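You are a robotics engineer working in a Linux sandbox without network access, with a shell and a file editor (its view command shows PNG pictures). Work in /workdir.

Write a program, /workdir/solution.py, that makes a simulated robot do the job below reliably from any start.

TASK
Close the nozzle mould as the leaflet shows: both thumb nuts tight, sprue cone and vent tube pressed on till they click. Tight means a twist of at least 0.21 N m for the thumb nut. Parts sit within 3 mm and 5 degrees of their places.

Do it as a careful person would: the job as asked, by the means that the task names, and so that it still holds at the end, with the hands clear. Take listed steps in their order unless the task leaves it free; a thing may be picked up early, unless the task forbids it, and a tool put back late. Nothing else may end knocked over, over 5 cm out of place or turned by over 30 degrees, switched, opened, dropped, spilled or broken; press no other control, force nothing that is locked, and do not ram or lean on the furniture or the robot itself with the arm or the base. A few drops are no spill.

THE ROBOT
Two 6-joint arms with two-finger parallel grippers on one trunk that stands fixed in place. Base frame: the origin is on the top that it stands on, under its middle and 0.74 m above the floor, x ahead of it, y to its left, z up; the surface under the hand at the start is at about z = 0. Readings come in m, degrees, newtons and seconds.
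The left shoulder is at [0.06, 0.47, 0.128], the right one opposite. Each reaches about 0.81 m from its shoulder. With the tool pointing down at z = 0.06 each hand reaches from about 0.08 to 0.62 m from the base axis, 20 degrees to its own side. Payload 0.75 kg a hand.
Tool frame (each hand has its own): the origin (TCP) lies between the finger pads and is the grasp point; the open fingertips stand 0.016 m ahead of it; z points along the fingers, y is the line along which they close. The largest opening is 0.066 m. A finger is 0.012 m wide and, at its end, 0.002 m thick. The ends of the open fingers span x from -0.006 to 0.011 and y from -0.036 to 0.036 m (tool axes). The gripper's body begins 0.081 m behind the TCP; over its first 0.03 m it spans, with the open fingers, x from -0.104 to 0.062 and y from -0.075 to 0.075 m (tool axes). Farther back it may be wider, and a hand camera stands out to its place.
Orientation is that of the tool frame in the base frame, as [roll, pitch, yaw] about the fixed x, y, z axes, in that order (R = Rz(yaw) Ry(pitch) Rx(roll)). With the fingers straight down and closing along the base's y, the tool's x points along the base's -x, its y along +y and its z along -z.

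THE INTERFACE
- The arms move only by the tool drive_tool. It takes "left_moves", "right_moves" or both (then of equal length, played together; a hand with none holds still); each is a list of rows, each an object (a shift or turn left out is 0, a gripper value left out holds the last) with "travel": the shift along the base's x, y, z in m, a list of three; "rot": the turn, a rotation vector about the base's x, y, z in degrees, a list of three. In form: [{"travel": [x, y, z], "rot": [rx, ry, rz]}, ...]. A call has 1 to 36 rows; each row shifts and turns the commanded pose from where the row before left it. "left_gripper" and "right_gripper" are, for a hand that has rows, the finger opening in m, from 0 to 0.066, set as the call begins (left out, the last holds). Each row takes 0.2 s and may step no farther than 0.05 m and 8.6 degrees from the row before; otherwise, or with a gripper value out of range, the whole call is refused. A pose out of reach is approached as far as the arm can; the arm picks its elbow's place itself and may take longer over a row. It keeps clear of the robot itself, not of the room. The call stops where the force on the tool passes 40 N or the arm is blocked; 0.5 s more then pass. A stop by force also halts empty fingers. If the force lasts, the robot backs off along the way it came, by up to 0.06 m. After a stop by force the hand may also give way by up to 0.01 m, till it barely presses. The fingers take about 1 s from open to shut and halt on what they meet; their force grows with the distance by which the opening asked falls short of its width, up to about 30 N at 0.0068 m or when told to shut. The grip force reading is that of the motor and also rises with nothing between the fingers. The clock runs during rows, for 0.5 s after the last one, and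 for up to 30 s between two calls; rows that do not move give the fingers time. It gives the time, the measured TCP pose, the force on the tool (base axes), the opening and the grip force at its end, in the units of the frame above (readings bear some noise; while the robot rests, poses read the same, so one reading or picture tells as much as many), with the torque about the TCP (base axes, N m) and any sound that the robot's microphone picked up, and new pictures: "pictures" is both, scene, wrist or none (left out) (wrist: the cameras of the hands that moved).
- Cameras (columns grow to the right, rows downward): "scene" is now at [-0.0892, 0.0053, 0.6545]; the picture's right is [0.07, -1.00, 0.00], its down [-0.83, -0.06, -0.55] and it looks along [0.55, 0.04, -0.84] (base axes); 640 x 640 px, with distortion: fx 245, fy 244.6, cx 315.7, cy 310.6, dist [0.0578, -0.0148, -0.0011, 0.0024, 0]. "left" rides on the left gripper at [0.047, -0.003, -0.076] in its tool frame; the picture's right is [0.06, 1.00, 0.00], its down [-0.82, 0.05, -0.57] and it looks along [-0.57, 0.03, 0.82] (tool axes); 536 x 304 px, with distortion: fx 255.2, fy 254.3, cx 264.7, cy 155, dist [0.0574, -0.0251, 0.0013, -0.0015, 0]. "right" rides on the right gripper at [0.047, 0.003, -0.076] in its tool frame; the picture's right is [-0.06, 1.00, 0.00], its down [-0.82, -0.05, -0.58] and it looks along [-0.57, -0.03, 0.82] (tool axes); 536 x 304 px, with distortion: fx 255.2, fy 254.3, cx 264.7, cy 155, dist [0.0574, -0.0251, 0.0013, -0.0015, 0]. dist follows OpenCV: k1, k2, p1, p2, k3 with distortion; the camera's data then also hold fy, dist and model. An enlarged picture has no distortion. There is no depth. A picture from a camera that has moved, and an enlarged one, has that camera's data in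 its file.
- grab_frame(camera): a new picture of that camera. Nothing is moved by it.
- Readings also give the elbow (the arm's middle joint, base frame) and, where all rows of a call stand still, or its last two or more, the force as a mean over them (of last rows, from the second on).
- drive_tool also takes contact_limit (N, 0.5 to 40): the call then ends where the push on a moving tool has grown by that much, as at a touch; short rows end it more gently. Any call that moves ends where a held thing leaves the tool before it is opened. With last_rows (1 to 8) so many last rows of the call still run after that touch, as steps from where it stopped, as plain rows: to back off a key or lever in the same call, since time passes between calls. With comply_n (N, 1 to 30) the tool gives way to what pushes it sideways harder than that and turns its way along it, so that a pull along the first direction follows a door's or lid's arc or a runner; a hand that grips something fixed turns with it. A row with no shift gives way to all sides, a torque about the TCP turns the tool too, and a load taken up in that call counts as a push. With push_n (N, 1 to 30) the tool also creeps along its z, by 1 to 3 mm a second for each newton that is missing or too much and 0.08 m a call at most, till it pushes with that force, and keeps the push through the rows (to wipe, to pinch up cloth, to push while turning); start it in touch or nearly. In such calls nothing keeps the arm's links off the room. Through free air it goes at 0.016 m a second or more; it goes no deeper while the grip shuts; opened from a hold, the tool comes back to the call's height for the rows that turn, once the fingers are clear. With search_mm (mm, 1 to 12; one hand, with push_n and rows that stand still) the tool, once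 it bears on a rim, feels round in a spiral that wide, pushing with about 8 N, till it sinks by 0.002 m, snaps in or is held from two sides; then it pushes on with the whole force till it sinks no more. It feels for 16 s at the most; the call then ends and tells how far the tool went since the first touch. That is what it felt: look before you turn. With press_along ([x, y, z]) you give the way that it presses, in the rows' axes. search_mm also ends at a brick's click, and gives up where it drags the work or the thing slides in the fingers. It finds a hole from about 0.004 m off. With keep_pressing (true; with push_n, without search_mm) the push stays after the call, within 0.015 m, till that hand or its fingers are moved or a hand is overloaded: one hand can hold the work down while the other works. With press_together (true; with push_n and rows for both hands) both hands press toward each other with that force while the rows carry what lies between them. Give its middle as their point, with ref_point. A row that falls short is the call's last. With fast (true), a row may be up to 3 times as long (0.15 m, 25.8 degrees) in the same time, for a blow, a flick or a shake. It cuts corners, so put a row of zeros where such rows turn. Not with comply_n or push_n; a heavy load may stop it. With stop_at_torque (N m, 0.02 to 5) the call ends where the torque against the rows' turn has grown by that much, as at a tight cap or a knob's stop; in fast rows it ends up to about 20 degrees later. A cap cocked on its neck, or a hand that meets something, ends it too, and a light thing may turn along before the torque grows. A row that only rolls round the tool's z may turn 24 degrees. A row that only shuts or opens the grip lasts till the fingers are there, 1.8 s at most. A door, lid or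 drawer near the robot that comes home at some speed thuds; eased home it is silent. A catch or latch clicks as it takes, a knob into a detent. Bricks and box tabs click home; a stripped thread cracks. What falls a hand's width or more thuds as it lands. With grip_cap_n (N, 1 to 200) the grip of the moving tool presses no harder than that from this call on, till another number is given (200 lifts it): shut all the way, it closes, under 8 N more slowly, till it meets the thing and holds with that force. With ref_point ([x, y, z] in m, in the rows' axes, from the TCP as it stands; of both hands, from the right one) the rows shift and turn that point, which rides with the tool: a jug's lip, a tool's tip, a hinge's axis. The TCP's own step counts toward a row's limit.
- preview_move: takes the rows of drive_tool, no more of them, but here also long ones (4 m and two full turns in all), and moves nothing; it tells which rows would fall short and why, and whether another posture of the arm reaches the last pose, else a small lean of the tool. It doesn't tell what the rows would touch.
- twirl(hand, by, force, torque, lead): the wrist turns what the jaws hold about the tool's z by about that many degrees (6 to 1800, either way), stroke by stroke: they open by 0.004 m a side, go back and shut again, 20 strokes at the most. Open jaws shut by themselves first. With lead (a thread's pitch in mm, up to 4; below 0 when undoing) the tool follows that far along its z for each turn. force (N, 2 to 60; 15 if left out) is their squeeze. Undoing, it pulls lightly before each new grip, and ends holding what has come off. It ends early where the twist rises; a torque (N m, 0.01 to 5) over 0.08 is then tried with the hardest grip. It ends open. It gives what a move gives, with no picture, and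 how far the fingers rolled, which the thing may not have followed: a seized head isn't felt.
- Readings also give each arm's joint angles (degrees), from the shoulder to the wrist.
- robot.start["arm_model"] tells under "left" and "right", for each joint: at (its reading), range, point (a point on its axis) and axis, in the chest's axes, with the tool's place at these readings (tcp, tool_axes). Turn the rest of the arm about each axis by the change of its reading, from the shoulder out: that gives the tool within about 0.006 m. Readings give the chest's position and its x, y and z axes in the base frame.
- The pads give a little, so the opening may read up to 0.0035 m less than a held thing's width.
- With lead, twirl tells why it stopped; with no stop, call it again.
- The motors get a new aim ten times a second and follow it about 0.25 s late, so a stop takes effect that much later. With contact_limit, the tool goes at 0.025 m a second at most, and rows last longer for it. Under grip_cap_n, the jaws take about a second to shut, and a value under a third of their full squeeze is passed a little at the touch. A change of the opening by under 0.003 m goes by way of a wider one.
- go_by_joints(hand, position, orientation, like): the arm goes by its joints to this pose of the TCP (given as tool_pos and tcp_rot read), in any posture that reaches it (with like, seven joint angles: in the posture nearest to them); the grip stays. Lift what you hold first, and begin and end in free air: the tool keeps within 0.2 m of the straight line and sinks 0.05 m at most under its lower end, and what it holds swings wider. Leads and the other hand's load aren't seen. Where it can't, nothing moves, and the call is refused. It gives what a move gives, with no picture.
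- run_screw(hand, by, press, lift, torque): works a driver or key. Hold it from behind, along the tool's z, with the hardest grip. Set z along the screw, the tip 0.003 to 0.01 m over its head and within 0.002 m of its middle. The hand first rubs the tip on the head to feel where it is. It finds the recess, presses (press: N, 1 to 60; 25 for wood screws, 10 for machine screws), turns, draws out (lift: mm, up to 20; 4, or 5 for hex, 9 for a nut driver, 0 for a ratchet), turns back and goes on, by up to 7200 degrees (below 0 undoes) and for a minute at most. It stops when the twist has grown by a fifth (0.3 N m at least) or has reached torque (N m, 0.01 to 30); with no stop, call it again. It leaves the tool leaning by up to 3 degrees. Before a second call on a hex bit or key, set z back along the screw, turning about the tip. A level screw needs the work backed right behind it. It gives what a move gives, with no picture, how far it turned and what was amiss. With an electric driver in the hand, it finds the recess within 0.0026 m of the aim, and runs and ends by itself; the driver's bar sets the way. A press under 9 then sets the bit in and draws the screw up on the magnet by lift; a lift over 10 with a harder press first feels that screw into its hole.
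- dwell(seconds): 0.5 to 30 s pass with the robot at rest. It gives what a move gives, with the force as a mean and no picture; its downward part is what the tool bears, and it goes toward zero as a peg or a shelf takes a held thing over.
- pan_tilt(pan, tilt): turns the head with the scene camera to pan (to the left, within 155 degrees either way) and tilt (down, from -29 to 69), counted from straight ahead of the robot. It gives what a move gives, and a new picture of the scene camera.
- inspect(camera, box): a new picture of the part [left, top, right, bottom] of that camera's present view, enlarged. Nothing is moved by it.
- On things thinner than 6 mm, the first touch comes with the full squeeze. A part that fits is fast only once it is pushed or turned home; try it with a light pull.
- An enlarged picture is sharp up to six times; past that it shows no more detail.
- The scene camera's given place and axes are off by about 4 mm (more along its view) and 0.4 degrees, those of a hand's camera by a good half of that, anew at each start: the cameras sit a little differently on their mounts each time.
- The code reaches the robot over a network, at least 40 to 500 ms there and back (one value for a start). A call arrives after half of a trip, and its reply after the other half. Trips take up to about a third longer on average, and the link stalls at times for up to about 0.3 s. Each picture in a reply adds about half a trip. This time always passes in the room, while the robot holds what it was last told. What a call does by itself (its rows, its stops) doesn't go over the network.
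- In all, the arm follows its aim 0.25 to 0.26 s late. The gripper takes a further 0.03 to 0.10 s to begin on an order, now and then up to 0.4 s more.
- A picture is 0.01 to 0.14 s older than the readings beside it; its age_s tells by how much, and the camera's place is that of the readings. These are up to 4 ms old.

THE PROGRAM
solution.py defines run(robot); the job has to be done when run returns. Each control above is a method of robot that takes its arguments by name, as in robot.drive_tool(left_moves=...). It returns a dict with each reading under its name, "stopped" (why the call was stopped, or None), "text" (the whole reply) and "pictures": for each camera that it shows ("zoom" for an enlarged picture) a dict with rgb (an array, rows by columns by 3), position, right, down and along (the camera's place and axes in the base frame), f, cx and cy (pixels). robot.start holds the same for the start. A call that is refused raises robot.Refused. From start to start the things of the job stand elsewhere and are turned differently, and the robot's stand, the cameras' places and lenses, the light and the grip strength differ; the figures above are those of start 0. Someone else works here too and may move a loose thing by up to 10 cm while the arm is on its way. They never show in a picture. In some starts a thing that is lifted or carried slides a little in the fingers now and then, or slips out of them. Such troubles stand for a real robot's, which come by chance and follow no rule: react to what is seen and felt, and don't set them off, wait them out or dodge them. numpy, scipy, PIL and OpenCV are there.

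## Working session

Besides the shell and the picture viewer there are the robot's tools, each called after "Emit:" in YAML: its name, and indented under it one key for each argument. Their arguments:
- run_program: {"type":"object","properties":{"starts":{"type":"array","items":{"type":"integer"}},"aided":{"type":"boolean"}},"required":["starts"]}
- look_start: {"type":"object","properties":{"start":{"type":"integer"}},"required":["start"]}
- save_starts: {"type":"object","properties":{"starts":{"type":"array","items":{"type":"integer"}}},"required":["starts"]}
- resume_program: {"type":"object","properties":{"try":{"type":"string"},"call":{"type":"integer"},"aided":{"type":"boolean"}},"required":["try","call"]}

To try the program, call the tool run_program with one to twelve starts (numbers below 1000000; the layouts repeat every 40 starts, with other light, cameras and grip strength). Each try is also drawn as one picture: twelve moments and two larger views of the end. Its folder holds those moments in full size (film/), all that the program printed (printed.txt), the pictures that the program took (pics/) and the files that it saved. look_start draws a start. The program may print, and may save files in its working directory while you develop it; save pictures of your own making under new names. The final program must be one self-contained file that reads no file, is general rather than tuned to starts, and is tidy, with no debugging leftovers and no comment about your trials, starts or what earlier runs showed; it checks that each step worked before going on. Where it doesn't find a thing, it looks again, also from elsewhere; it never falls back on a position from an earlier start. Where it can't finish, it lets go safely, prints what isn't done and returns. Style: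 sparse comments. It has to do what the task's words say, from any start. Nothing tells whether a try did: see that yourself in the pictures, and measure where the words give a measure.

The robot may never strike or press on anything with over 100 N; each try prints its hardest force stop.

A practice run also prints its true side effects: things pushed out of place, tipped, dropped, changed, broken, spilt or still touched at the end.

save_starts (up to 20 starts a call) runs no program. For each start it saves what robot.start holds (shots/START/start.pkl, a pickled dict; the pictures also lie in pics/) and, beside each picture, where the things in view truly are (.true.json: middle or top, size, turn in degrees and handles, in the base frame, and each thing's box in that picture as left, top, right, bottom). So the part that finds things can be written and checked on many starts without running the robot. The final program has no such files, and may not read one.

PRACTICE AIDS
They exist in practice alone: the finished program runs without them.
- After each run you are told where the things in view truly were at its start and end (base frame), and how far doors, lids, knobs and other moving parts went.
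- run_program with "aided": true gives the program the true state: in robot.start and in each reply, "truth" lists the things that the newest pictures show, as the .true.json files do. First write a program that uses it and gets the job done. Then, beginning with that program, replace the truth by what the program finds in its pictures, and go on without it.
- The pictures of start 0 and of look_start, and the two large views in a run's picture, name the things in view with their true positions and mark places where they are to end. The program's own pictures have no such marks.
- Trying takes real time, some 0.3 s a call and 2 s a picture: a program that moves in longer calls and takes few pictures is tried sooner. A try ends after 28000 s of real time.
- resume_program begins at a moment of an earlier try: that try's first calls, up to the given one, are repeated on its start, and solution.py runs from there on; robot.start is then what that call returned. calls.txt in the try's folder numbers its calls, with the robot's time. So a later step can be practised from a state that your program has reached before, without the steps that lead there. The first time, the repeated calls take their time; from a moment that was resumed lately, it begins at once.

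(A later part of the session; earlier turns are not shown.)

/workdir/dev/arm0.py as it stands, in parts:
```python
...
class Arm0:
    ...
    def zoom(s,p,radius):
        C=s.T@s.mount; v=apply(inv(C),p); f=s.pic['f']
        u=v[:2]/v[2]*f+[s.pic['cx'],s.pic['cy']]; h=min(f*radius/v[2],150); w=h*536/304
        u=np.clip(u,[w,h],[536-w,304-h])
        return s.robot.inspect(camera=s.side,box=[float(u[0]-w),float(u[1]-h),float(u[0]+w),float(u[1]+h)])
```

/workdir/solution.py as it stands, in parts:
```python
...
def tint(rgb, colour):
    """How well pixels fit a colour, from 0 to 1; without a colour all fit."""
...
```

View /workdir/runs/029_start1003/film.png

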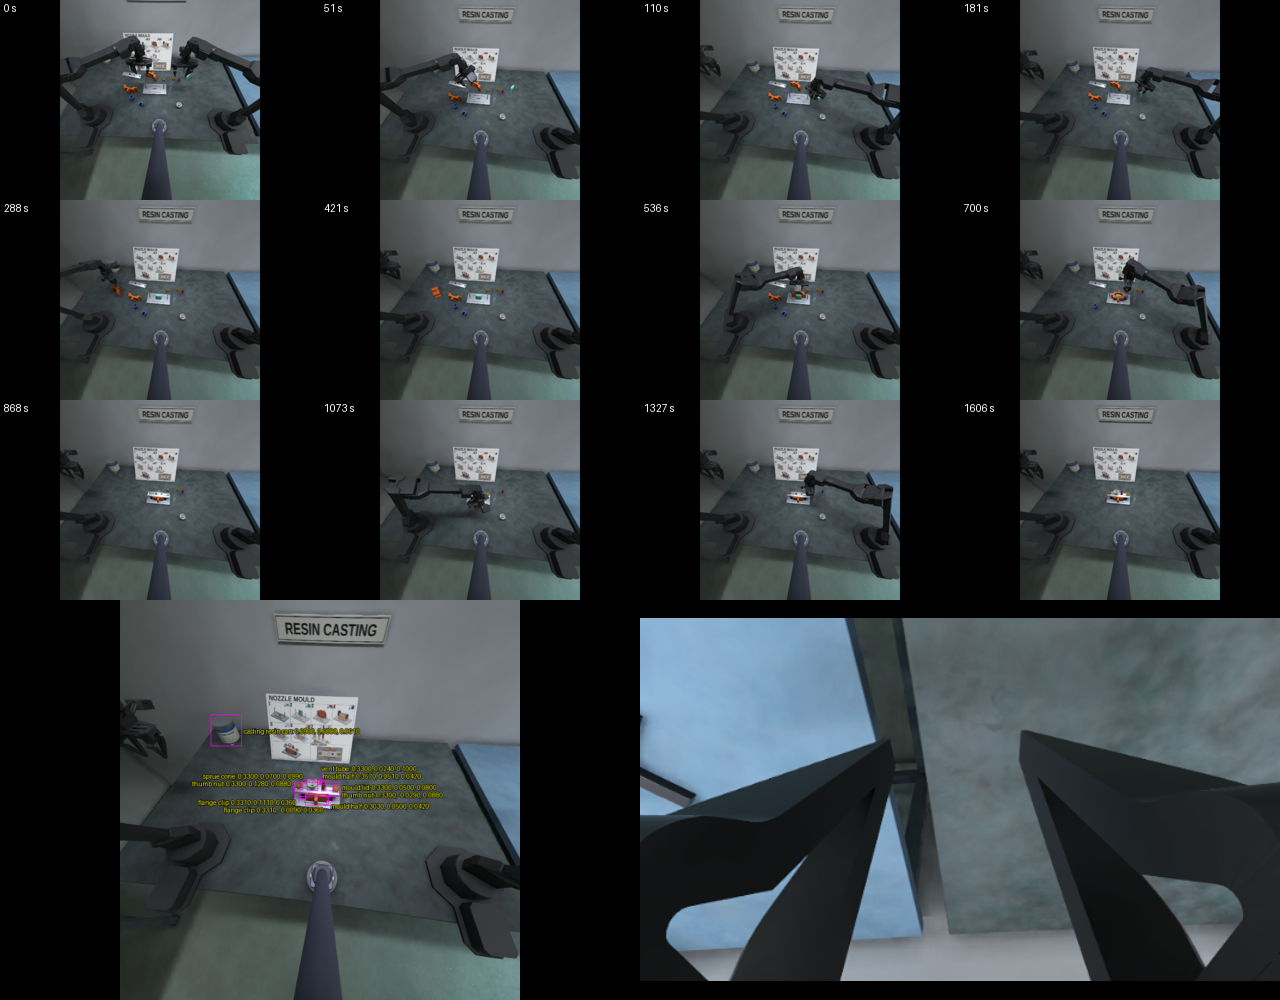

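```bash
cd /workdir && cp solution.py old/solution_029.py && ls runs/029_start1003 runs/029_start1003/film && ls runs/029_start1003/pics | wc -l && for s in runs/029_start*; do echo $s $(grep -o -i "heard[^.;]*" $s/calls.txt | sort | uniq -c | tr '\n' ' '); done; head -c 1500 runs/029_start1003/calls.txt; cat runs/029_start1003/printed.txt
```

```text
runs/029_start1003:
calls.txt
film
film.png
pics
printed.txt
solution.py

runs/029_start1003/film:
00_0s.png
01_51s.png
02_110s.png
03_181s.png
04_288s.png
05_421s.png
06_536s.png
07_700s.png
08_868s.png
09_1073s.png
10_1327s.png
11_1606s.png
668
runs/029_start1000
runs/029_start1001
runs/029_start1002
runs/029_start1003
runs/029_start1004
runs/029_start1005
runs/029_start1006
runs/029_start1007
runs/029_start1008
runs/029_start1009
runs/029_start1010
runs/029_start1011
1 1.1 s go_by_joints
2 2.1 s go_by_joints
3 8.5 s drive_tool
4 14.9 s drive_tool
5 16.2 s pan_tilt
6 17.6 s inspect
7 18.9 s inspect
8 19.6 s inspect
9 20.3 s inspect
10 20.8 s inspect
11 21.5 s inspect
12 22.5 s inspect
13 23.4 s inspect
14 23.9 s inspect
15 24.4 s inspect
16 25.0 s inspect
17 27.4 s drive_tool
18 34.0 s drive_tool
19 37.1 s drive_tool
20 41.3 s drive_tool
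21 44.1 s drive_tool
22 50.5 s drive_tool
23 57.3 s drive_tool
24 64.5 s drive_tool
25 67.7 s drive_tool
26 71.8 s drive_tool
27 74.3 s drive_tool
28 80.8 s drive_tool
29 83.2 s drive_tool
30 85.3 s drive_tool
31 90.1 s drive_tool
32 92.0 s drive_tool
33 93.7 s drive_tool
34 96.2 s drive_tool
35 98.7 s drive_tool
36 101.0 s drive_tool
37 104.3 s drive_tool
38 106.0 s drive_tool
39 108.1 s drive_tool
40 110.4 s drive_tool
41 113.0 s drive_tool
42 114.1 s go_by_joints
43 116.4 s drive_tool
44 124.2 s drive_tool
45 125.5 s pan_tilt
46 125.9 s inspect
47 128.5 s drive_tool
48 130.7 s drive_tool
49 131.9 s pan_tilt
50 132.3 s inspect
51 136.5 s drive_tool
52 138.7 s drive_tool
53 145.4 s drive_tool
54 147.8 s drive_tool
55 152.8 s drive_tool
56 156.0 s inspect
57 156.4 s inspect
58 156.8 s inspect
59 157.2 s inspect
60 157.6 s inspect
61 158.0 s inspect
62 158.3 s inspect
63 158.7 s inspect
64 159.1 s inspect
65 161.5 s drive_tool
66 163.6 s drive_tool
67 169.6 s drive_tool
68 171.6 s drive_tool
69 173.4 s drive_tool
70 176.0 s drive_tool
71 178.5 s drive_tool
72 180.8 s drive_tool
73 184.2 s drive_tool
74 186.core: the right arm was stopped on its way: stopped in row 13 (right hand): the held thing left the tool; the commanded pose is now the measured one
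core: in place
far half: the half slipped out
far half: the left arm was stopped on its way: stopped in row 9 (left hand): the held thing left the tool; the commanded pose is now the measured one
far half: in place
near half: in place
right clip: in place
left clip: in place
lid: in place
right nut: in place
left nut: in place
right nut: tight at 0.36 N m
left nut: tight at 0.35 N m
sprue cone: clicked on
vent tube: clicked on
```

```bash
cd /workdir && ls runs/029_start1000/pics | tail -8 && python3 - <<'E'
import glob,cv2,numpy as np
import importlib.util
spec=importlib.util.spec_from_file_location('s','solution.py');S=importlib.util.module_from_spec(spec);spec.loader.exec_module(S)
A=[];B=[]
for d in sorted(glob.glob('runs/029_start*')):
    fs=sorted(f for f in glob.glob(d+'/pics/*') if not f.endswith('json') and ('left' in f or 'right' in f))
    best=None
    for f in fs:
        im=cv2.imread(f);rgb=im[...,::-1].astype(np.float32)
        g,o,b=[(S.tint(rgb,c)>0.9).sum() for c in('green','orange','blue')]
        if g>500 and o>2500 and b>200: best=(f,im)
    for L,(f,im) in((A,best),(B,(fs[-1],cv2.imread(fs[-1])))):
        im=cv2.resize(im,(480,272));cv2.putText(im,d[-4:]+' '+f.split('/')[-1],(4,16),0,0.5,(0,255,255),1);L.append(im)
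for n,L in(('core',A),('end',B)):
    cv2.imwrite(f'/tmp/m_{n}.png',np.vstack([np.hstack(L[i:i+3]) for i in range(0,12,3)]))
E
```

```text
501_left.json
501_left.png
502_zoom.json
502_zoom.png
504_left.json
504_left.png
506_right.json
506_right.png
```

View /tmp/m_core.png

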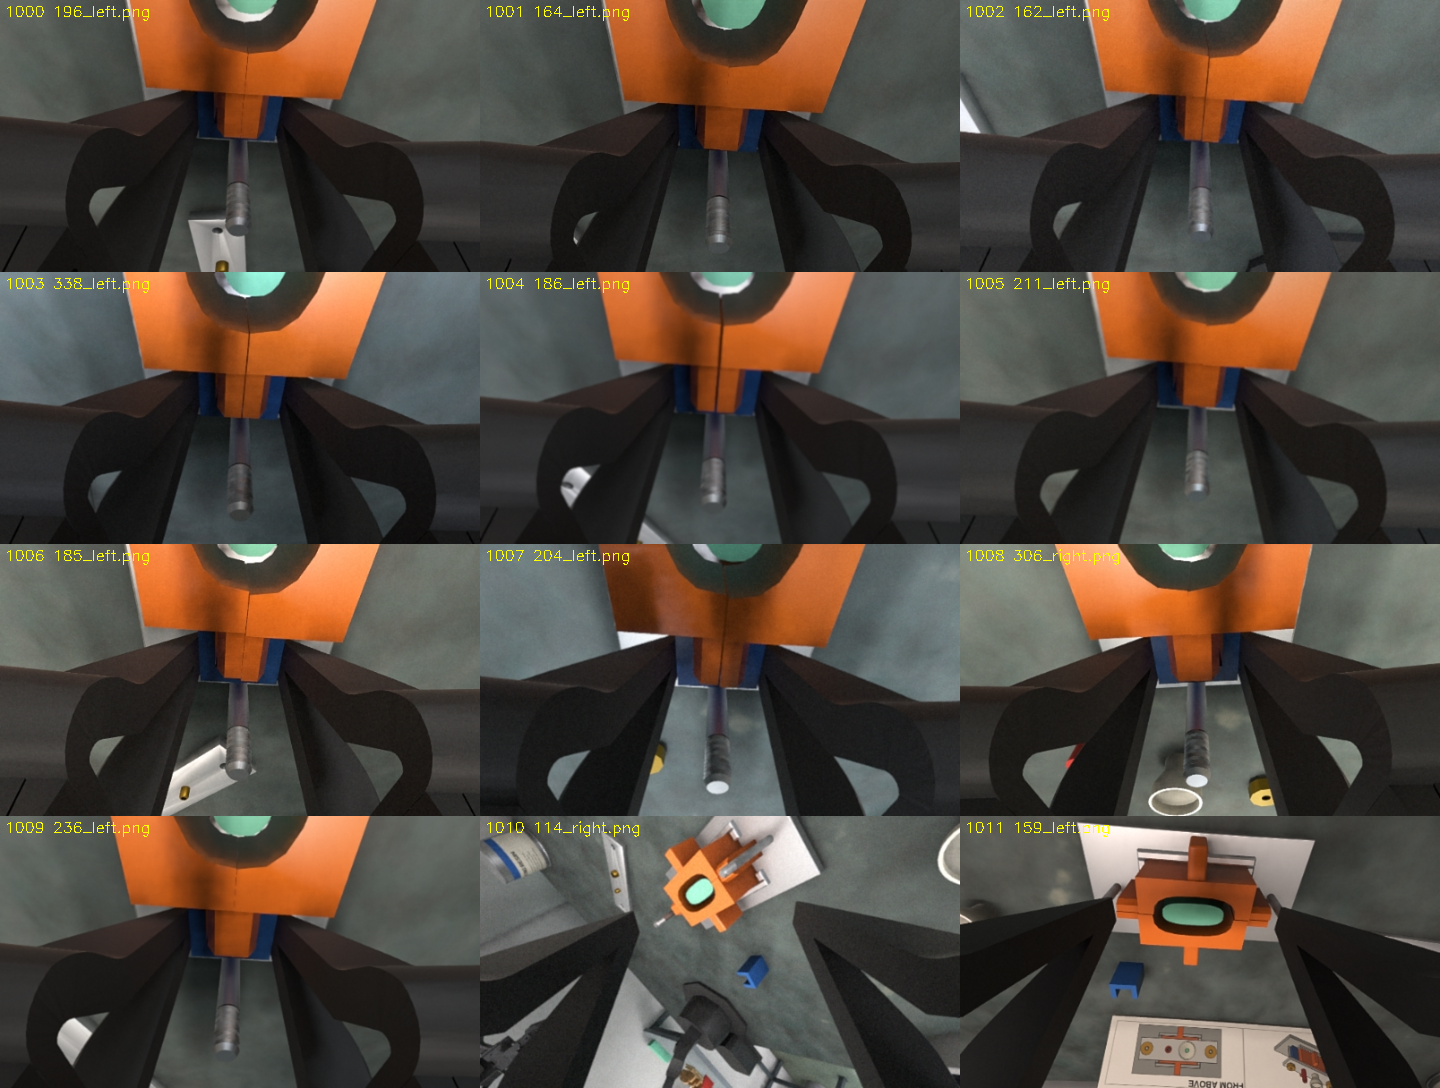

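View /tmp/m_end.png

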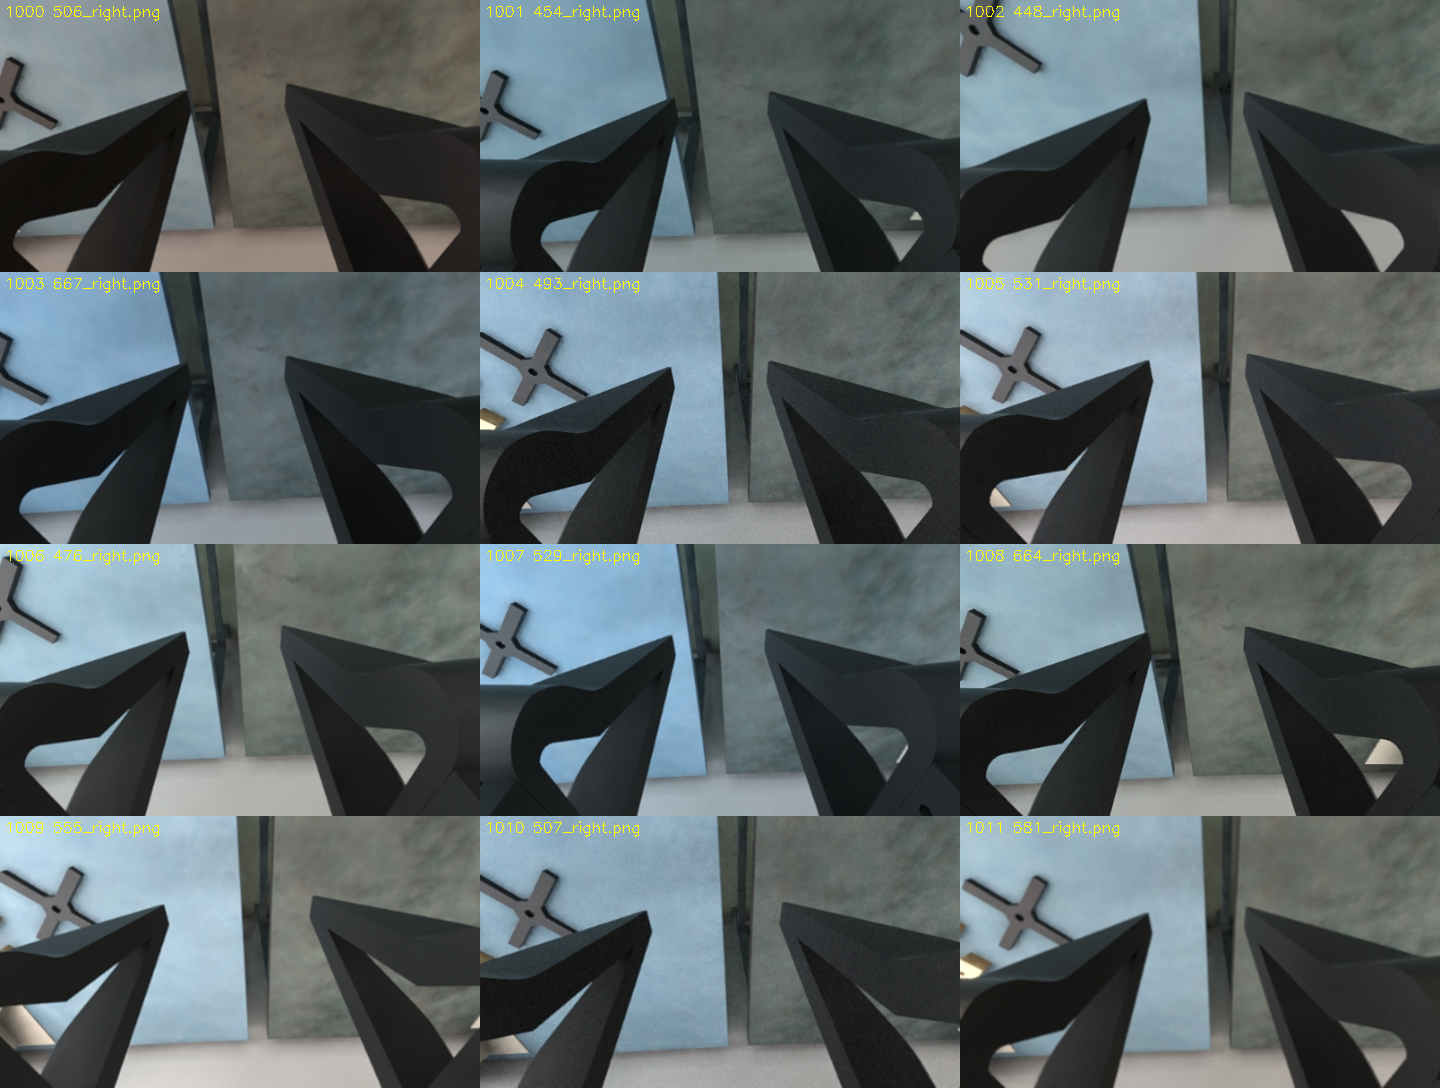

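```bash
cd /workdir && cat > dev/ends.py <<'E'
import glob,cv2,sys,numpy as np
L=[]
for d in sorted(glob.glob(f'/workdir/runs/{sys.argv[1]}_start*')):
    f=sorted(glob.glob(d+'/pics/*zoom.png'),key=lambda f:int(f.split('/')[-1].split('_')[0]))[-1]
    im=cv2.resize(cv2.imread(f),(340,340));cv2.putText(im,d[-4:]+' '+f.split('/')[-1],(4,16),0,0.5,(0,255,255),1);L.append(im)
while len(L)%4:L.append(L[0]*0)
cv2.imwrite('/tmp/m_end.png',np.vstack([np.hstack(L[i:i+4]) for i in range(0,len(L),4)]))
E
python3 dev/ends.py 029
```

```text
(no output)
```

View /tmp/m_end.png

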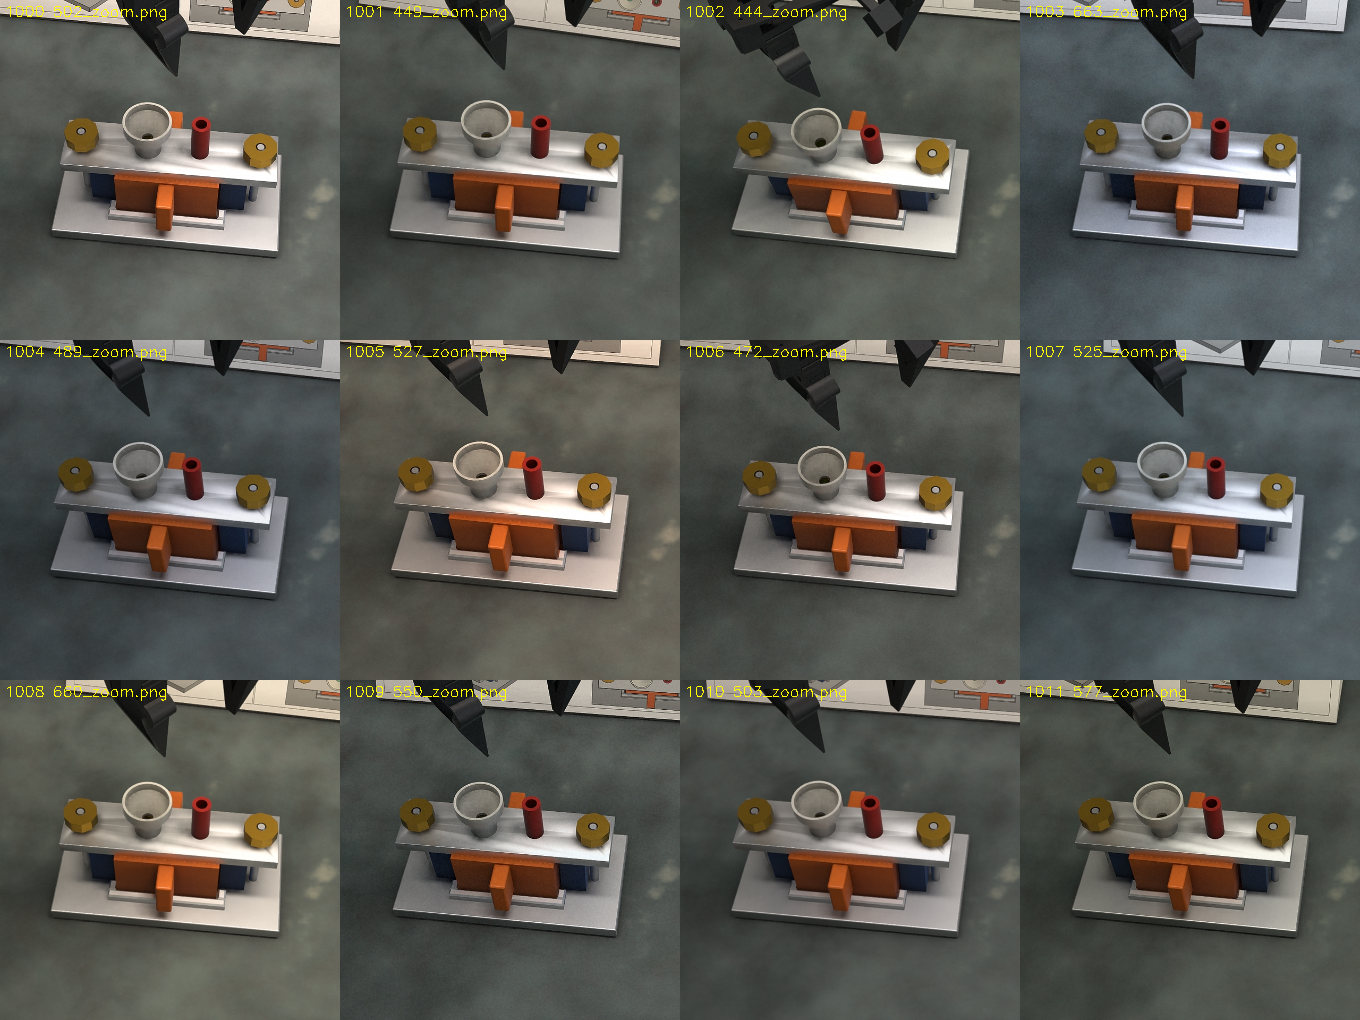

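Emit:
run_program:
  starts: [1012,1013,1014,1015,1016,1017,1018,1019,1020,1021,1022,1023]
  aided: false

```text
start 1012: the program ran to its end; ended at 1447 s after 586 calls; force stops 0; side effects: none; picture: runs/030_start1012/film.png
truly, at the start (base frame, m): oval core middle [0.341, -0.177, 0.025], turned 138.0 degrees; mould half middle [0.124, 0.29, 0.028], turned 71.0 degrees; flange clip middle [0.335, -0.106, 0.022], turned -66.0 degrees; mould half middle [0.33, 0.421, 0.028], turned -33.0 degrees; flange clip middle [0.18, -0.125, 0.022], turned 18.0 degrees; mould lid middle [0.495, 0.339, 0.01], turned -102.0 degrees; thumb nut middle [0.348, -0.305, 0.008], turned -156.0 degrees; thumb nut middle [0.465, 0.039, 0.008], turned 152.0 degrees; sprue cone middle [0.487, -0.064, 0.019], turned 51.0 degrees; vent tube middle [0.186, 0.008, 0.02], turned 77.0 degrees; casting resin can middle [0.69, 0.7, 0.061], turned -70.0 degrees
truly, at the end (base frame, m): mould half middle [0.357, 0.15, 0.042], turned -90.0 degrees; flange clip middle [0.33, 0.21, 0.036], turned 89.0 degrees; mould half middle [0.303, 0.151, 0.042], turned 90.0 degrees; flange clip middle [0.33, 0.089, 0.036], turned -90.0 degrees; mould lid middle [0.33, 0.149, 0.08], turned -90.0 degrees; thumb nut middle [0.33, 0.072, 0.088], turned 124.0 degrees; thumb nut middle [0.33, 0.229, 0.088], turned 133.0 degrees; sprue cone middle [0.33, 0.169, 0.099], turned 113.0 degrees; vent tube middle [0.33, 0.123, 0.1], turned -168.0 degrees; spoke cross middle [0.39, -0.895, 0.006], turned -45.0 degrees
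core: the core is not where it was
core: the right arm was stopped on its way: stopped in row 19 (right hand): the held thing left the tool; the commanded pose is now the measured one
core: in place
far half: in place
near half: in place
right clip: in place
left clip: in place
lid: in place
right nut: in place
left nut: the nut slipped out
left nut: in place
right nut: tight at 0.38 N m
left nut: tight at 0.45 N m
sprue cone: clicked on
vent tube: clicked on

start 1013: the program ran to its end; ended at 1290 s after 474 calls; force stops 0; side effects: none; picture: runs/030_start1013/film.png
truly, at the start (base frame, m): oval core middle [0.223, 0.085, 0.025], turned -30.0 degrees; mould half middle [0.16, 0.208, 0.028], turned 32.0 degrees; flange clip middle [0.286, -0.194, 0.022], turned 26.0 degrees; mould half middle [0.337, 0.303, 0.028], turned 103.0 degrees; flange clip middle [0.255, -0.059, 0.022], turned -1.0 degrees; mould lid middle [0.5, 0.323, 0.01], turned -107.0 degrees; thumb nut middle [0.454, 0.102, 0.008], turned 85.0 degrees; thumb nut middle [0.326, -0.081, 0.008], turned -127.0 degrees; sprue cone middle [0.434, -0.021, 0.019], turned 34.0 degrees; vent tube middle [0.38, -0.331, 0.02], turned 74.0 degrees; mould base plate middle [0.33, 0.1, 0.048], turned -90.0 degrees; leaflet middle [0.601, -0.006, 0.133], turned -92.0 degrees
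truly, at the end (base frame, m): mould half middle [0.357, 0.1, 0.042], turned -90.0 degrees; flange clip middle [0.33, 0.039, 0.036], turned -90.0 degrees; mould half middle [0.303, 0.1, 0.042], turned 90.0 degrees; flange clip middle [0.33, 0.16, 0.036], turned 90.0 degrees; mould lid middle [0.329, 0.101, 0.08], turned -90.0 degrees; thumb nut middle [0.33, 0.178, 0.088], turned 127.0 degrees; thumb nut middle [0.33, 0.021, 0.088], turned -15.0 degrees; sprue cone middle [0.329, 0.121, 0.099], turned 111.0 degrees; vent tube middle [0.329, 0.075, 0.1], turned -171.0 degrees; spoke cross middle [0.39, -0.945, 0.006], turned -45.0 degrees; casting resin can middle [0.69, 0.65, 0.061], turned -70.0 degrees
core: in place
far half: in place
near half: in place
right clip: the clip is not where it was
right clip: in place
left clip: in place
lid: in place
right nut: in place
left nut: in place
right nut: tight at 0.40 N m
left nut: tight at 0.37 N m
sprue cone: clicked on
vent tube: clicked on

start 1014: the program ran to its end; ended at 1120 s after 430 calls; force stops 0; side effects: none; picture: runs/030_start1014/film.png
truly, at the start (base frame, m): oval core middle [0.217, 0.009, 0.025], turned 151.0 degrees; mould half middle [0.303, 0.379, 0.028], turned 72.0 degrees; flange clip middle [0.371, -0.084, 0.022], turned 168.0 degrees; mould half middle [0.104, 0.176, 0.028], turned 89.0 degrees; flange clip middle [0.399, 0.007, 0.022], turned 84.0 degrees; mould lid middle [0.414, 0.417, 0.01], turned 99.0 degrees; thumb nut middle [0.278, -0.061, 0.008], turned 73.0 degrees; thumb nut middle [0.537, -0.202, 0.008], turned 133.0 degrees; sprue cone middle [0.316, -0.121, 0.019], turned -179.0 degrees; vent tube middle [0.229, 0.063, 0.02], turned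 -23.0 degrees; mould base plate middle [0.33, 0.15, 0.048], turned -90.0 degrees; leaflet middle [0.638, 0.174, 0.133], turned -96.0 degrees
truly, at the end (base frame, m): mould half middle [0.303, 0.15, 0.042], turned 90.0 degrees; flange clip middle [0.33, 0.089, 0.036], turned -90.0 degrees; mould half middle [0.357, 0.15, 0.042], turned -90.0 degrees; flange clip middle [0.331, 0.211, 0.036], turned 90.0 degrees; mould lid middle [0.33, 0.149, 0.08], turned -90.0 degrees; thumb nut middle [0.33, 0.228, 0.088], turned 101.0 degrees; thumb nut middle [0.33, 0.071, 0.088], turned 165.0 degrees; sprue cone middle [0.33, 0.169, 0.099], turned -106.0 degrees; vent tube middle [0.33, 0.123, 0.1], turned 45.0 degrees; spoke cross middle [0.39, -0.895, 0.006], turned -45.0 degrees
core: in place
far half: in place
near half: in place
right clip: in place
left clip: in place
lid: in place
right nut: in place
left nut: in place
right nut: tight at 0.44 N m
left nut: tight at 0.39 N m
sprue cone: clicked on
vent tube: clicked on

start 1015: the program ran to its end; ended at 1310 s after 499 calls; force stops 0; side effects: none; picture: runs/030_start1015/film.png
truly, at the start (base frame, m): oval core middle [0.053, -0.102, 0.025], turned -18.0 degrees; mould half middle [0.293, 0.266, 0.028], turned -144.0 degrees; flange clip middle [0.411, -0.295, 0.022], turned 72.0 degrees; mould half middle [0.161, 0.145, 0.028], turned -9.0 degrees; flange clip middle [0.456, -0.006, 0.022], turned 50.0 degrees; mould lid middle [0.509, 0.37, 0.01], turned -67.0 degrees; thumb nut middle [0.167, -0.102, 0.008], turned 16.0 degrees; thumb nut middle [0.275, -0.215, 0.008], turned -14.0 degrees; sprue cone middle [0.168, -0.005, 0.019], turned -163.0 degrees; vent tube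 middle [0.191, -0.153, 0.02], turned -16.0 degrees; mould base plate middle [0.33, 0.05, 0.048], turned -90.0 degrees; leaflet middle [0.655, 0.031, 0.133], turned -89.0 degrees
truly, at the end (base frame, m): mould half middle [0.304, 0.05, 0.042], turned 90.0 degrees; flange clip middle [0.331, -0.01, 0.036], turned -90.0 degrees; mould half middle [0.357, 0.05, 0.042], turned -90.0 degrees; flange clip middle [0.332, 0.109, 0.036], turned 90.0 degrees; mould lid middle [0.331, 0.05, 0.08], turned -90.0 degrees; thumb nut middle [0.33, 0.128, 0.088], turned 59.0 degrees; thumb nut middle [0.33, -0.029, 0.088], turned -89.0 degrees; sprue cone middle [0.331, 0.07, 0.099], turned -78.0 degrees; vent tube middle [0.331, 0.024, 0.1], turned 115.0 degrees; casting resin can middle [0.69, 0.6, 0.061], turned -70.0 degrees
core: in place
far half: in place
near half: the left arm was stopped on its way: stopped in row 9 (left hand): the held thing left the tool; the commanded pose is now the measured one
near half: in place
right clip: in place
left clip: in place
lid: the lid is not where it was
lid: the left arm was stopped on its way: stopped in row 18 (left hand): the held thing left the tool; the commanded pose is now the measured one
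lid: in place
right nut: in place
left nut: in place
right nut: tight at 0.37 N m
left nut: tight at 0.37 N m
sprue cone: clicked on
vent tube: clicked on

start 1016: the program ran to its end; ended at 1584 s after 572 calls; force stops 0; side effects: none; picture: runs/030_start1016/film.png
truly, at the start (base frame, m): oval core middle [0.36, -0.173, 0.025], turned -94.0 degrees; mould half middle [0.411, 0.365, 0.028], turned -10.0 degrees; flange clip middle [0.528, -0.104, 0.022], turned -18.0 degrees; mould half middle [0.172, 0.177, 0.028], turned 118.0 degrees; flange clip middle [0.37, -0.319, 0.022], turned -82.0 degrees; mould lid middle [0.323, 0.49, 0.01], turned -24.0 degrees; thumb nut middle [0.39, -0.094, 0.008], turned 65.0 degrees; thumb nut middle [0.313, 0.0, 0.008], turned -147.0 degrees; sprue cone middle [0.46, 0.077, 0.019], turned 87.0 degrees; vent tube middle [0.174, 0.082, 0.02], turned 71.0 degrees; mould base plate middle [0.33, 0.15, 0.048], turned -90.0 degrees; leaflet middle [0.645, 0.165, 0.133], turned -84.0 degrees
truly, at the end (base frame, m): mould half middle [0.303, 0.15, 0.042], turned 90.0 degrees; flange clip middle [0.33, 0.21, 0.036], turned 90.0 degrees; mould half middle [0.357, 0.15, 0.042], turned -90.0 degrees; flange clip middle [0.329, 0.09, 0.036], turned -90.0 degrees; mould lid middle [0.33, 0.149, 0.08], turned -90.0 degrees; thumb nut middle [0.33, 0.071, 0.088], turned 130.0 degrees; thumb nut middle [0.33, 0.228, 0.088], turned -79.0 degrees; sprue cone middle [0.33, 0.169, 0.099], turned 136.0 degrees; vent tube middle [0.33, 0.123, 0.1], turned -166.0 degrees; spoke cross middle [0.39, -0.895, 0.006], turned -45.0 degrees
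core: the core is not where it was
core: in place
far half: in place
near half: in place
right clip: in place
left clip: in place
lid: in place
right nut: in place
left nut: the nut slipped out
left nut: the left arm was stopped on its way: stopped in row 9 (left hand): the held thing left the tool; the commanded pose is now the measured one
left nut: in place
right nut: tight at 0.36 N m
left nut: tight at 0.40 N m
sprue cone: clicked on
vent tube: clicked on

start 1017: the program ran to its end; ended at 1122 s after 457 calls; force stops 0; side effects: none; picture: runs/030_start1017/film.png
truly, at the start (base frame, m): oval core middle [0.334, -0.077, 0.025], turned -161.0 degrees; mould half middle [0.195, 0.253, 0.028], turned -84.0 degrees; flange clip middle [0.512, 0.12, 0.022], turned 167.0 degrees; mould half middle [0.294, 0.46, 0.028], turned -87.0 degrees; flange clip middle [0.308, -0.215, 0.022], turned 144.0 degrees; mould lid middle [0.481, 0.347, 0.01], turned 77.0 degrees; thumb nut middle [0.425, -0.158, 0.008], turned 94.0 degrees; thumb nut middle [0.496, -0.048, 0.008], turned -175.0 degrees; sprue cone middle [0.219, -0.054, 0.019], turned 4.0 degrees; vent tube middle [0.473, 0.043, 0.02], turned -144.0 degrees; mould base plate middle [0.33, 0.15, 0.048], turned -90.0 degrees; leaflet middle [0.649, 0.15, 0.133], turned -90.0 degrees
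truly, at the end (base frame, m): mould half middle [0.357, 0.149, 0.042], turned -90.0 degrees; flange clip middle [0.331, 0.21, 0.036], turned 89.0 degrees; mould half middle [0.304, 0.15, 0.042], turned 90.0 degrees; flange clip middle [0.329, 0.088, 0.036], turned -90.0 degrees; mould lid middle [0.33, 0.149, 0.08], turned -90.0 degrees; thumb nut middle [0.33, 0.071, 0.088], turned 135.0 degrees; thumb nut middle [0.33, 0.228, 0.088], turned -117.0 degrees; sprue cone middle [0.33, 0.169, 0.099], turned 76.0 degrees; vent tube middle [0.33, 0.123, 0.1], turned -72.0 degrees; spoke cross middle [0.39, -0.895, 0.006], turned -45.0 degrees
core: in place
far half: in place
near half: in place
right clip: in place
left clip: in place
lid: in place
right nut: in place
left nut: in place
right nut: tight at 0.34 N m
left nut: tight at 0.35 N m
sprue cone: clicked on
vent tube: clicked on

start 1018: the program ran to its end; ended at 1268 s after 484 calls; force stops 0; side effects: none; picture: runs/030_start1018/film.png
truly, at the start (base frame, m): oval core middle [0.316, -0.343, 0.025], turned 152.0 degrees; mould half middle [0.182, 0.257, 0.028], turned -5.0 degrees; flange clip middle [0.494, 0.12, 0.022], turned -36.0 degrees; mould half middle [0.351, 0.295, 0.028], turned -113.0 degrees; flange clip middle [0.582, -0.254, 0.022], turned 134.0 degrees; mould lid middle [0.469, 0.333, 0.01], turned -94.0 degrees; thumb nut middle [0.397, -0.164, 0.008], turned 129.0 degrees; thumb nut middle [0.431, -0.104, 0.008], turned 64.0 degrees; sprue cone middle [0.251, -0.274, 0.019], turned -15.0 degrees; vent tube middle [0.188, -0.088, 0.02], turned -68.0 degrees; mould base plate middle [0.33, 0.1, 0.048], turned -90.0 degrees; leaflet middle [0.666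, 0.144, 0.133], turned -90.0 degrees
truly, at the end (base frame, m): mould half middle [0.357, 0.1, 0.042], turned -90.0 degrees; flange clip middle [0.331, 0.16, 0.036], turned 90.0 degrees; mould half middle [0.303, 0.1, 0.042], turned 90.0 degrees; flange clip middle [0.329, 0.04, 0.036], turned -90.0 degrees; mould lid middle [0.33, 0.099, 0.08], turned -90.0 degrees; thumb nut middle [0.33, 0.021, 0.088], turned 166.0 degrees; thumb nut middle [0.33, 0.178, 0.088], turned 137.0 degrees; sprue cone middle [0.33, 0.119, 0.099], turned 33.0 degrees; vent tube middle [0.33, 0.073, 0.1], turned 48.0 degrees; spoke cross middle [0.39, -0.945, 0.006], turned -45.0 degrees; casting resin can middle [0.69, 0.65, 0.061], turned -70.0 degrees
core: in place
far half: in place
near half: in place
right clip: the left arm was stopped on its way: stopped in row 9 (left hand): the held thing left the tool; the commanded pose is now the measured one
right clip: in place
left clip: in place
lid: in place
right nut: in place
left nut: in place
right nut: tight at 0.35 N m
left nut: tight at 0.36 N m
sprue cone: clicked on
vent tube: clicked on

start 1019: the program ran to its end; ended at 1197 s after 469 calls; force stops 0; side effects: none; picture: runs/030_start1019/film.png
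truly, at the start (base frame, m): oval core middle [0.126, 0.055, 0.025], turned 12.0 degrees; mould half middle [0.176, 0.185, 0.028], turned 81.0 degrees; flange clip middle [0.195, -0.209, 0.022], turned 146.0 degrees; mould half middle [0.213, 0.357, 0.028], turned 10.0 degrees; flange clip middle [0.131, -0.154, 0.022], turned -43.0 degrees; mould lid middle [0.449, 0.281, 0.01], turned -103.0 degrees; thumb nut middle [0.482, 0.012, 0.008], turned -15.0 degrees; thumb nut middle [0.156, -0.067, 0.008], turned -47.0 degrees; sprue cone middle [0.317, -0.131, 0.019], turned 7.0 degrees; vent tube middle [0.323, -0.273, 0.02], turned 126.0 degrees; mould base plate middle [0.33, 0.05, 0.048], turned -90.0 degrees; leaflet middle [0.66, 0.071, 0.133], turned -92.0 degrees
truly, at the end (base frame, m): mould half middle [0.357, 0.05, 0.042], turned -90.0 degrees; flange clip middle [0.33, -0.01, 0.036], turned -90.0 degrees; mould half middle [0.303, 0.05, 0.042], turned 90.0 degrees; flange clip middle [0.33, 0.11, 0.036], turned 90.0 degrees; mould lid middle [0.33, 0.05, 0.08], turned -90.0 degrees; thumb nut middle [0.33, 0.128, 0.088], turned -55.0 degrees; thumb nut middle [0.33, -0.029, 0.088], turned -156.0 degrees; sprue cone middle [0.33, 0.07, 0.099], turned 81.0 degrees; vent tube middle [0.33, 0.024, 0.1], turned -103.0 degrees; casting resin can middle [0.69, 0.6, 0.061], turned -70.0 degrees
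core: in place
far half: in place
near half: in place
right clip: in place
left clip: the clip is not where it was
left clip: in place
lid: in place
right nut: in place
left nut: in place
right nut: tight at 0.35 N m
left nut: tight at 0.40 N m
sprue cone: clicked on
vent tube: clicked on

start 1020: the program ran to its end; ended at 1241 s after 467 calls; force stops 0; side effects: none; picture: runs/030_start1020/film.png
truly, at the start (base frame, m): oval core middle [0.151, -0.031, 0.025], turned -52.0 degrees; mould half middle [0.199, 0.223, 0.028], turned 98.0 degrees; flange clip middle [0.127, -0.125, 0.022], turned -38.0 degrees; mould half middle [0.269, 0.394, 0.028], turned 61.0 degrees; flange clip middle [0.436, 0.04, 0.022], turned 103.0 degrees; mould lid middle [0.478, 0.405, 0.01], turned -85.0 degrees; thumb nut middle [0.328, -0.061, 0.008], turned -20.0 degrees; thumb nut middle [0.32, -0.193, 0.008], turned -112.0 degrees; sprue cone middle [0.113, -0.202, 0.019], turned 40.0 degrees; vent tube middle [0.411, -0.036, 0.02], turned -142.0 degrees; mould base plate middle [0.33, 0.15, 0.048], turned -90.0 degrees; leaflet middle [0.647, 0.136, 0.133], turned -86.0 degrees
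truly, at the end (base frame, m): mould half middle [0.357, 0.15, 0.042], turned -90.0 degrees; flange clip middle [0.33, 0.089, 0.036], turned -90.0 degrees; mould half middle [0.303, 0.149, 0.042], turned 90.0 degrees; flange clip middle [0.33, 0.209, 0.036], turned 90.0 degrees; mould lid middle [0.33, 0.149, 0.08], turned -90.0 degrees; thumb nut middle [0.33, 0.228, 0.088], turned 99.0 degrees; thumb nut middle [0.33, 0.071, 0.088], turned -85.0 degrees; sprue cone middle [0.33, 0.169, 0.099], turned 120.0 degrees; vent tube middle [0.33, 0.123, 0.1], turned -32.0 degrees; spoke cross middle [0.39, -0.895, 0.006], turned -45.0 degrees
core: in place
far half: in place
near half: in place
right clip: in place
left clip: in place
lid: in place
right nut: in place
left nut: the nut is not where it was
left nut: in place
right nut: tight at 0.45 N m
left nut: tight at 0.41 N m
sprue cone: clicked on
vent tube: clicked on

start 1021: the program ran to its end; ended at 1089 s after 433 calls; force stops 0; side effects: none; picture: runs/030_start1021/film.png
truly, at the start (base frame, m): oval core middle [0.403, -0.111, 0.025], turned 137.0 degrees; mould half middle [0.433, 0.518, 0.028], turned -16.0 degrees; flange clip middle [0.345, -0.022, 0.022], turned -81.0 degrees; mould half middle [0.319, 0.355, 0.028], turned 71.0 degrees; flange clip middle [0.472, -0.046, 0.022], turned 86.0 degrees; mould lid middle [0.469, 0.162, 0.01], turned 86.0 degrees; thumb nut middle [0.175, -0.235, 0.008], turned -166.0 degrees; thumb nut middle [0.26, -0.066, 0.008], turned -32.0 degrees; sprue cone middle [0.195, -0.03, 0.019], turned 103.0 degrees; vent tube middle [0.29, 0.004, 0.02], turned 14.0 degrees; mould base plate middle [0.33, 0.15, 0.048], turned -90.0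 degrees; leaflet middle [0.654, 0.159, 0.133], turned -87.0 degrees
truly, at the end (base frame, m): mould half middle [0.303, 0.15, 0.042], turned 89.0 degrees; flange clip middle [0.332, 0.21, 0.036], turned 90.0 degrees; mould half middle [0.357, 0.149, 0.042], turned -91.0 degrees; flange clip middle [0.33, 0.09, 0.036], turned -90.0 degrees; mould lid middle [0.331, 0.149, 0.08], turned -90.0 degrees; thumb nut middle [0.33, 0.071, 0.088], turned 166.0 degrees; thumb nut middle [0.33, 0.228, 0.088], turned -101.0 degrees; sprue cone middle [0.331, 0.169, 0.099], turned -176.0 degrees; vent tube middle [0.331, 0.123, 0.1], turned 129.0 degrees; spoke cross middle [0.39, -0.895, 0.006], turned -45.0 degrees
core: in place
far half: in place
near half: in place
right clip: in place
left clip: in place
lid: in place
right nut: in place
left nut: in place
right nut: tight at 0.37 N m
left nut: tight at 0.37 N m
sprue cone: clicked on
vent tube: clicked on

start 1022: the program ran to its end; ended at 1253 s after 431 calls; force stops 0; side effects: none; picture: runs/030_start1022/film.png
truly, at the start (base frame, m): oval core middle [0.118, 0.051, 0.025], turned -140.0 degrees; mould half middle [0.121, 0.316, 0.028], turned 12.0 degrees; flange clip middle [0.391, -0.21, 0.022], turned 168.0 degrees; mould half middle [0.175, 0.186, 0.028], turned -67.0 degrees; flange clip middle [0.358, -0.27, 0.022], turned -163.0 degrees; mould lid middle [0.475, 0.217, 0.01], turned 86.0 degrees; thumb nut middle [0.451, -0.019, 0.008], turned 17.0 degrees; thumb nut middle [0.386, -0.16, 0.008], turned -99.0 degrees; sprue cone middle [0.227, -0.063, 0.019], turned -108.0 degrees; vent tube middle [0.182, -0.301, 0.02], turned -42.0 degrees; mould base plate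 middle [0.33, 0.05, 0.048], turned -90.0 degrees; leaflet middle [0.645, 0.06, 0.133], turned -90.0 degrees
truly, at the end (base frame, m): mould half middle [0.303, 0.05, 0.042], turned 90.0 degrees; flange clip middle [0.329, 0.112, 0.036], turned 90.0 degrees; mould half middle [0.357, 0.05, 0.042], turned -90.0 degrees; flange clip middle [0.331, -0.01, 0.036], turned -90.0 degrees; mould lid middle [0.331, 0.049, 0.08], turned -90.0 degrees; thumb nut middle [0.33, 0.128, 0.088], turned 44.0 degrees; thumb nut middle [0.33, -0.029, 0.088], turned -159.0 degrees; sprue cone middle [0.331, 0.069, 0.099], turned -35.0 degrees; vent tube middle [0.331, 0.023, 0.1], turned 91.0 degrees; casting resin can middle [0.69, 0.6, 0.061], turned -70.0 degrees
core: in place
far half: in place
near half: in place
right clip: in place
left clip: in place
lid: in place
right nut: in place
left nut: in place
right nut: tight at 0.36 N m
left nut: tight at 0.37 N m
sprue cone: clicked on
vent tube: clicked on

start 1023: the program ran to its end; ended at 1385 s after 461 calls; force stops 0; side effects: none; picture: runs/030_start1023/film.png
truly, at the start (base frame, m): oval core middle [0.243, -0.213, 0.025], turned 74.0 degrees; mould half middle [0.123, 0.318, 0.028], turned -51.0 degrees; flange clip middle [0.107, -0.233, 0.022], turned -133.0 degrees; mould half middle [0.29, 0.39, 0.028], turned 74.0 degrees; flange clip middle [0.13, 0.16, 0.022], turned -163.0 degrees; mould lid middle [0.402, 0.389, 0.01], turned -86.0 degrees; thumb nut middle [0.465, -0.217, 0.008], turned -26.0 degrees; thumb nut middle [0.233, -0.002, 0.008], turned 162.0 degrees; sprue cone middle [0.418, 0.133, 0.019], turned 41.0 degrees; vent tube middle [0.418, -0.107, 0.02],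 turned -165.0 degrees; mould base plate middle [0.28, 0.15, 0.048], turned -90.0 degrees; leaflet middle [0.611, 0.115, 0.133], turned -88.0 degrees
truly, at the end (base frame, m): mould half middle [0.307, 0.149, 0.042], turned -90.0 degrees; flange clip middle [0.279, 0.089, 0.036], turned -90.0 degrees; mould half middle [0.253, 0.15, 0.042], turned 89.0 degrees; flange clip middle [0.282, 0.209, 0.036], turned 90.0 degrees; mould lid middle [0.28, 0.149, 0.08], turned -90.0 degrees; thumb nut middle [0.28, 0.071, 0.088], turned -23.0 degrees; thumb nut middle [0.28, 0.228, 0.088], turned 125.0 degrees; sprue cone middle [0.28, 0.169, 0.099], turned 78.0 degrees; vent tube middle [0.279, 0.123, 0.1], turned -37.0 degrees; spoke cross middle [0.34, -0.895, 0.006], turned -45.0 degrees; casting resin can middle [0.64, 0.7, 0.061], turned -70.0 degrees
core: in place
far half: in place
near half: the half is not where it was
near half: in place
right clip: in place
left clip: in place
lid: in place
right nut: in place
left nut: in place
right nut: tight at 0.36 N m
left nut: tight at 0.34 N m
sprue cone: clicked on
vent tube: clicked on
```

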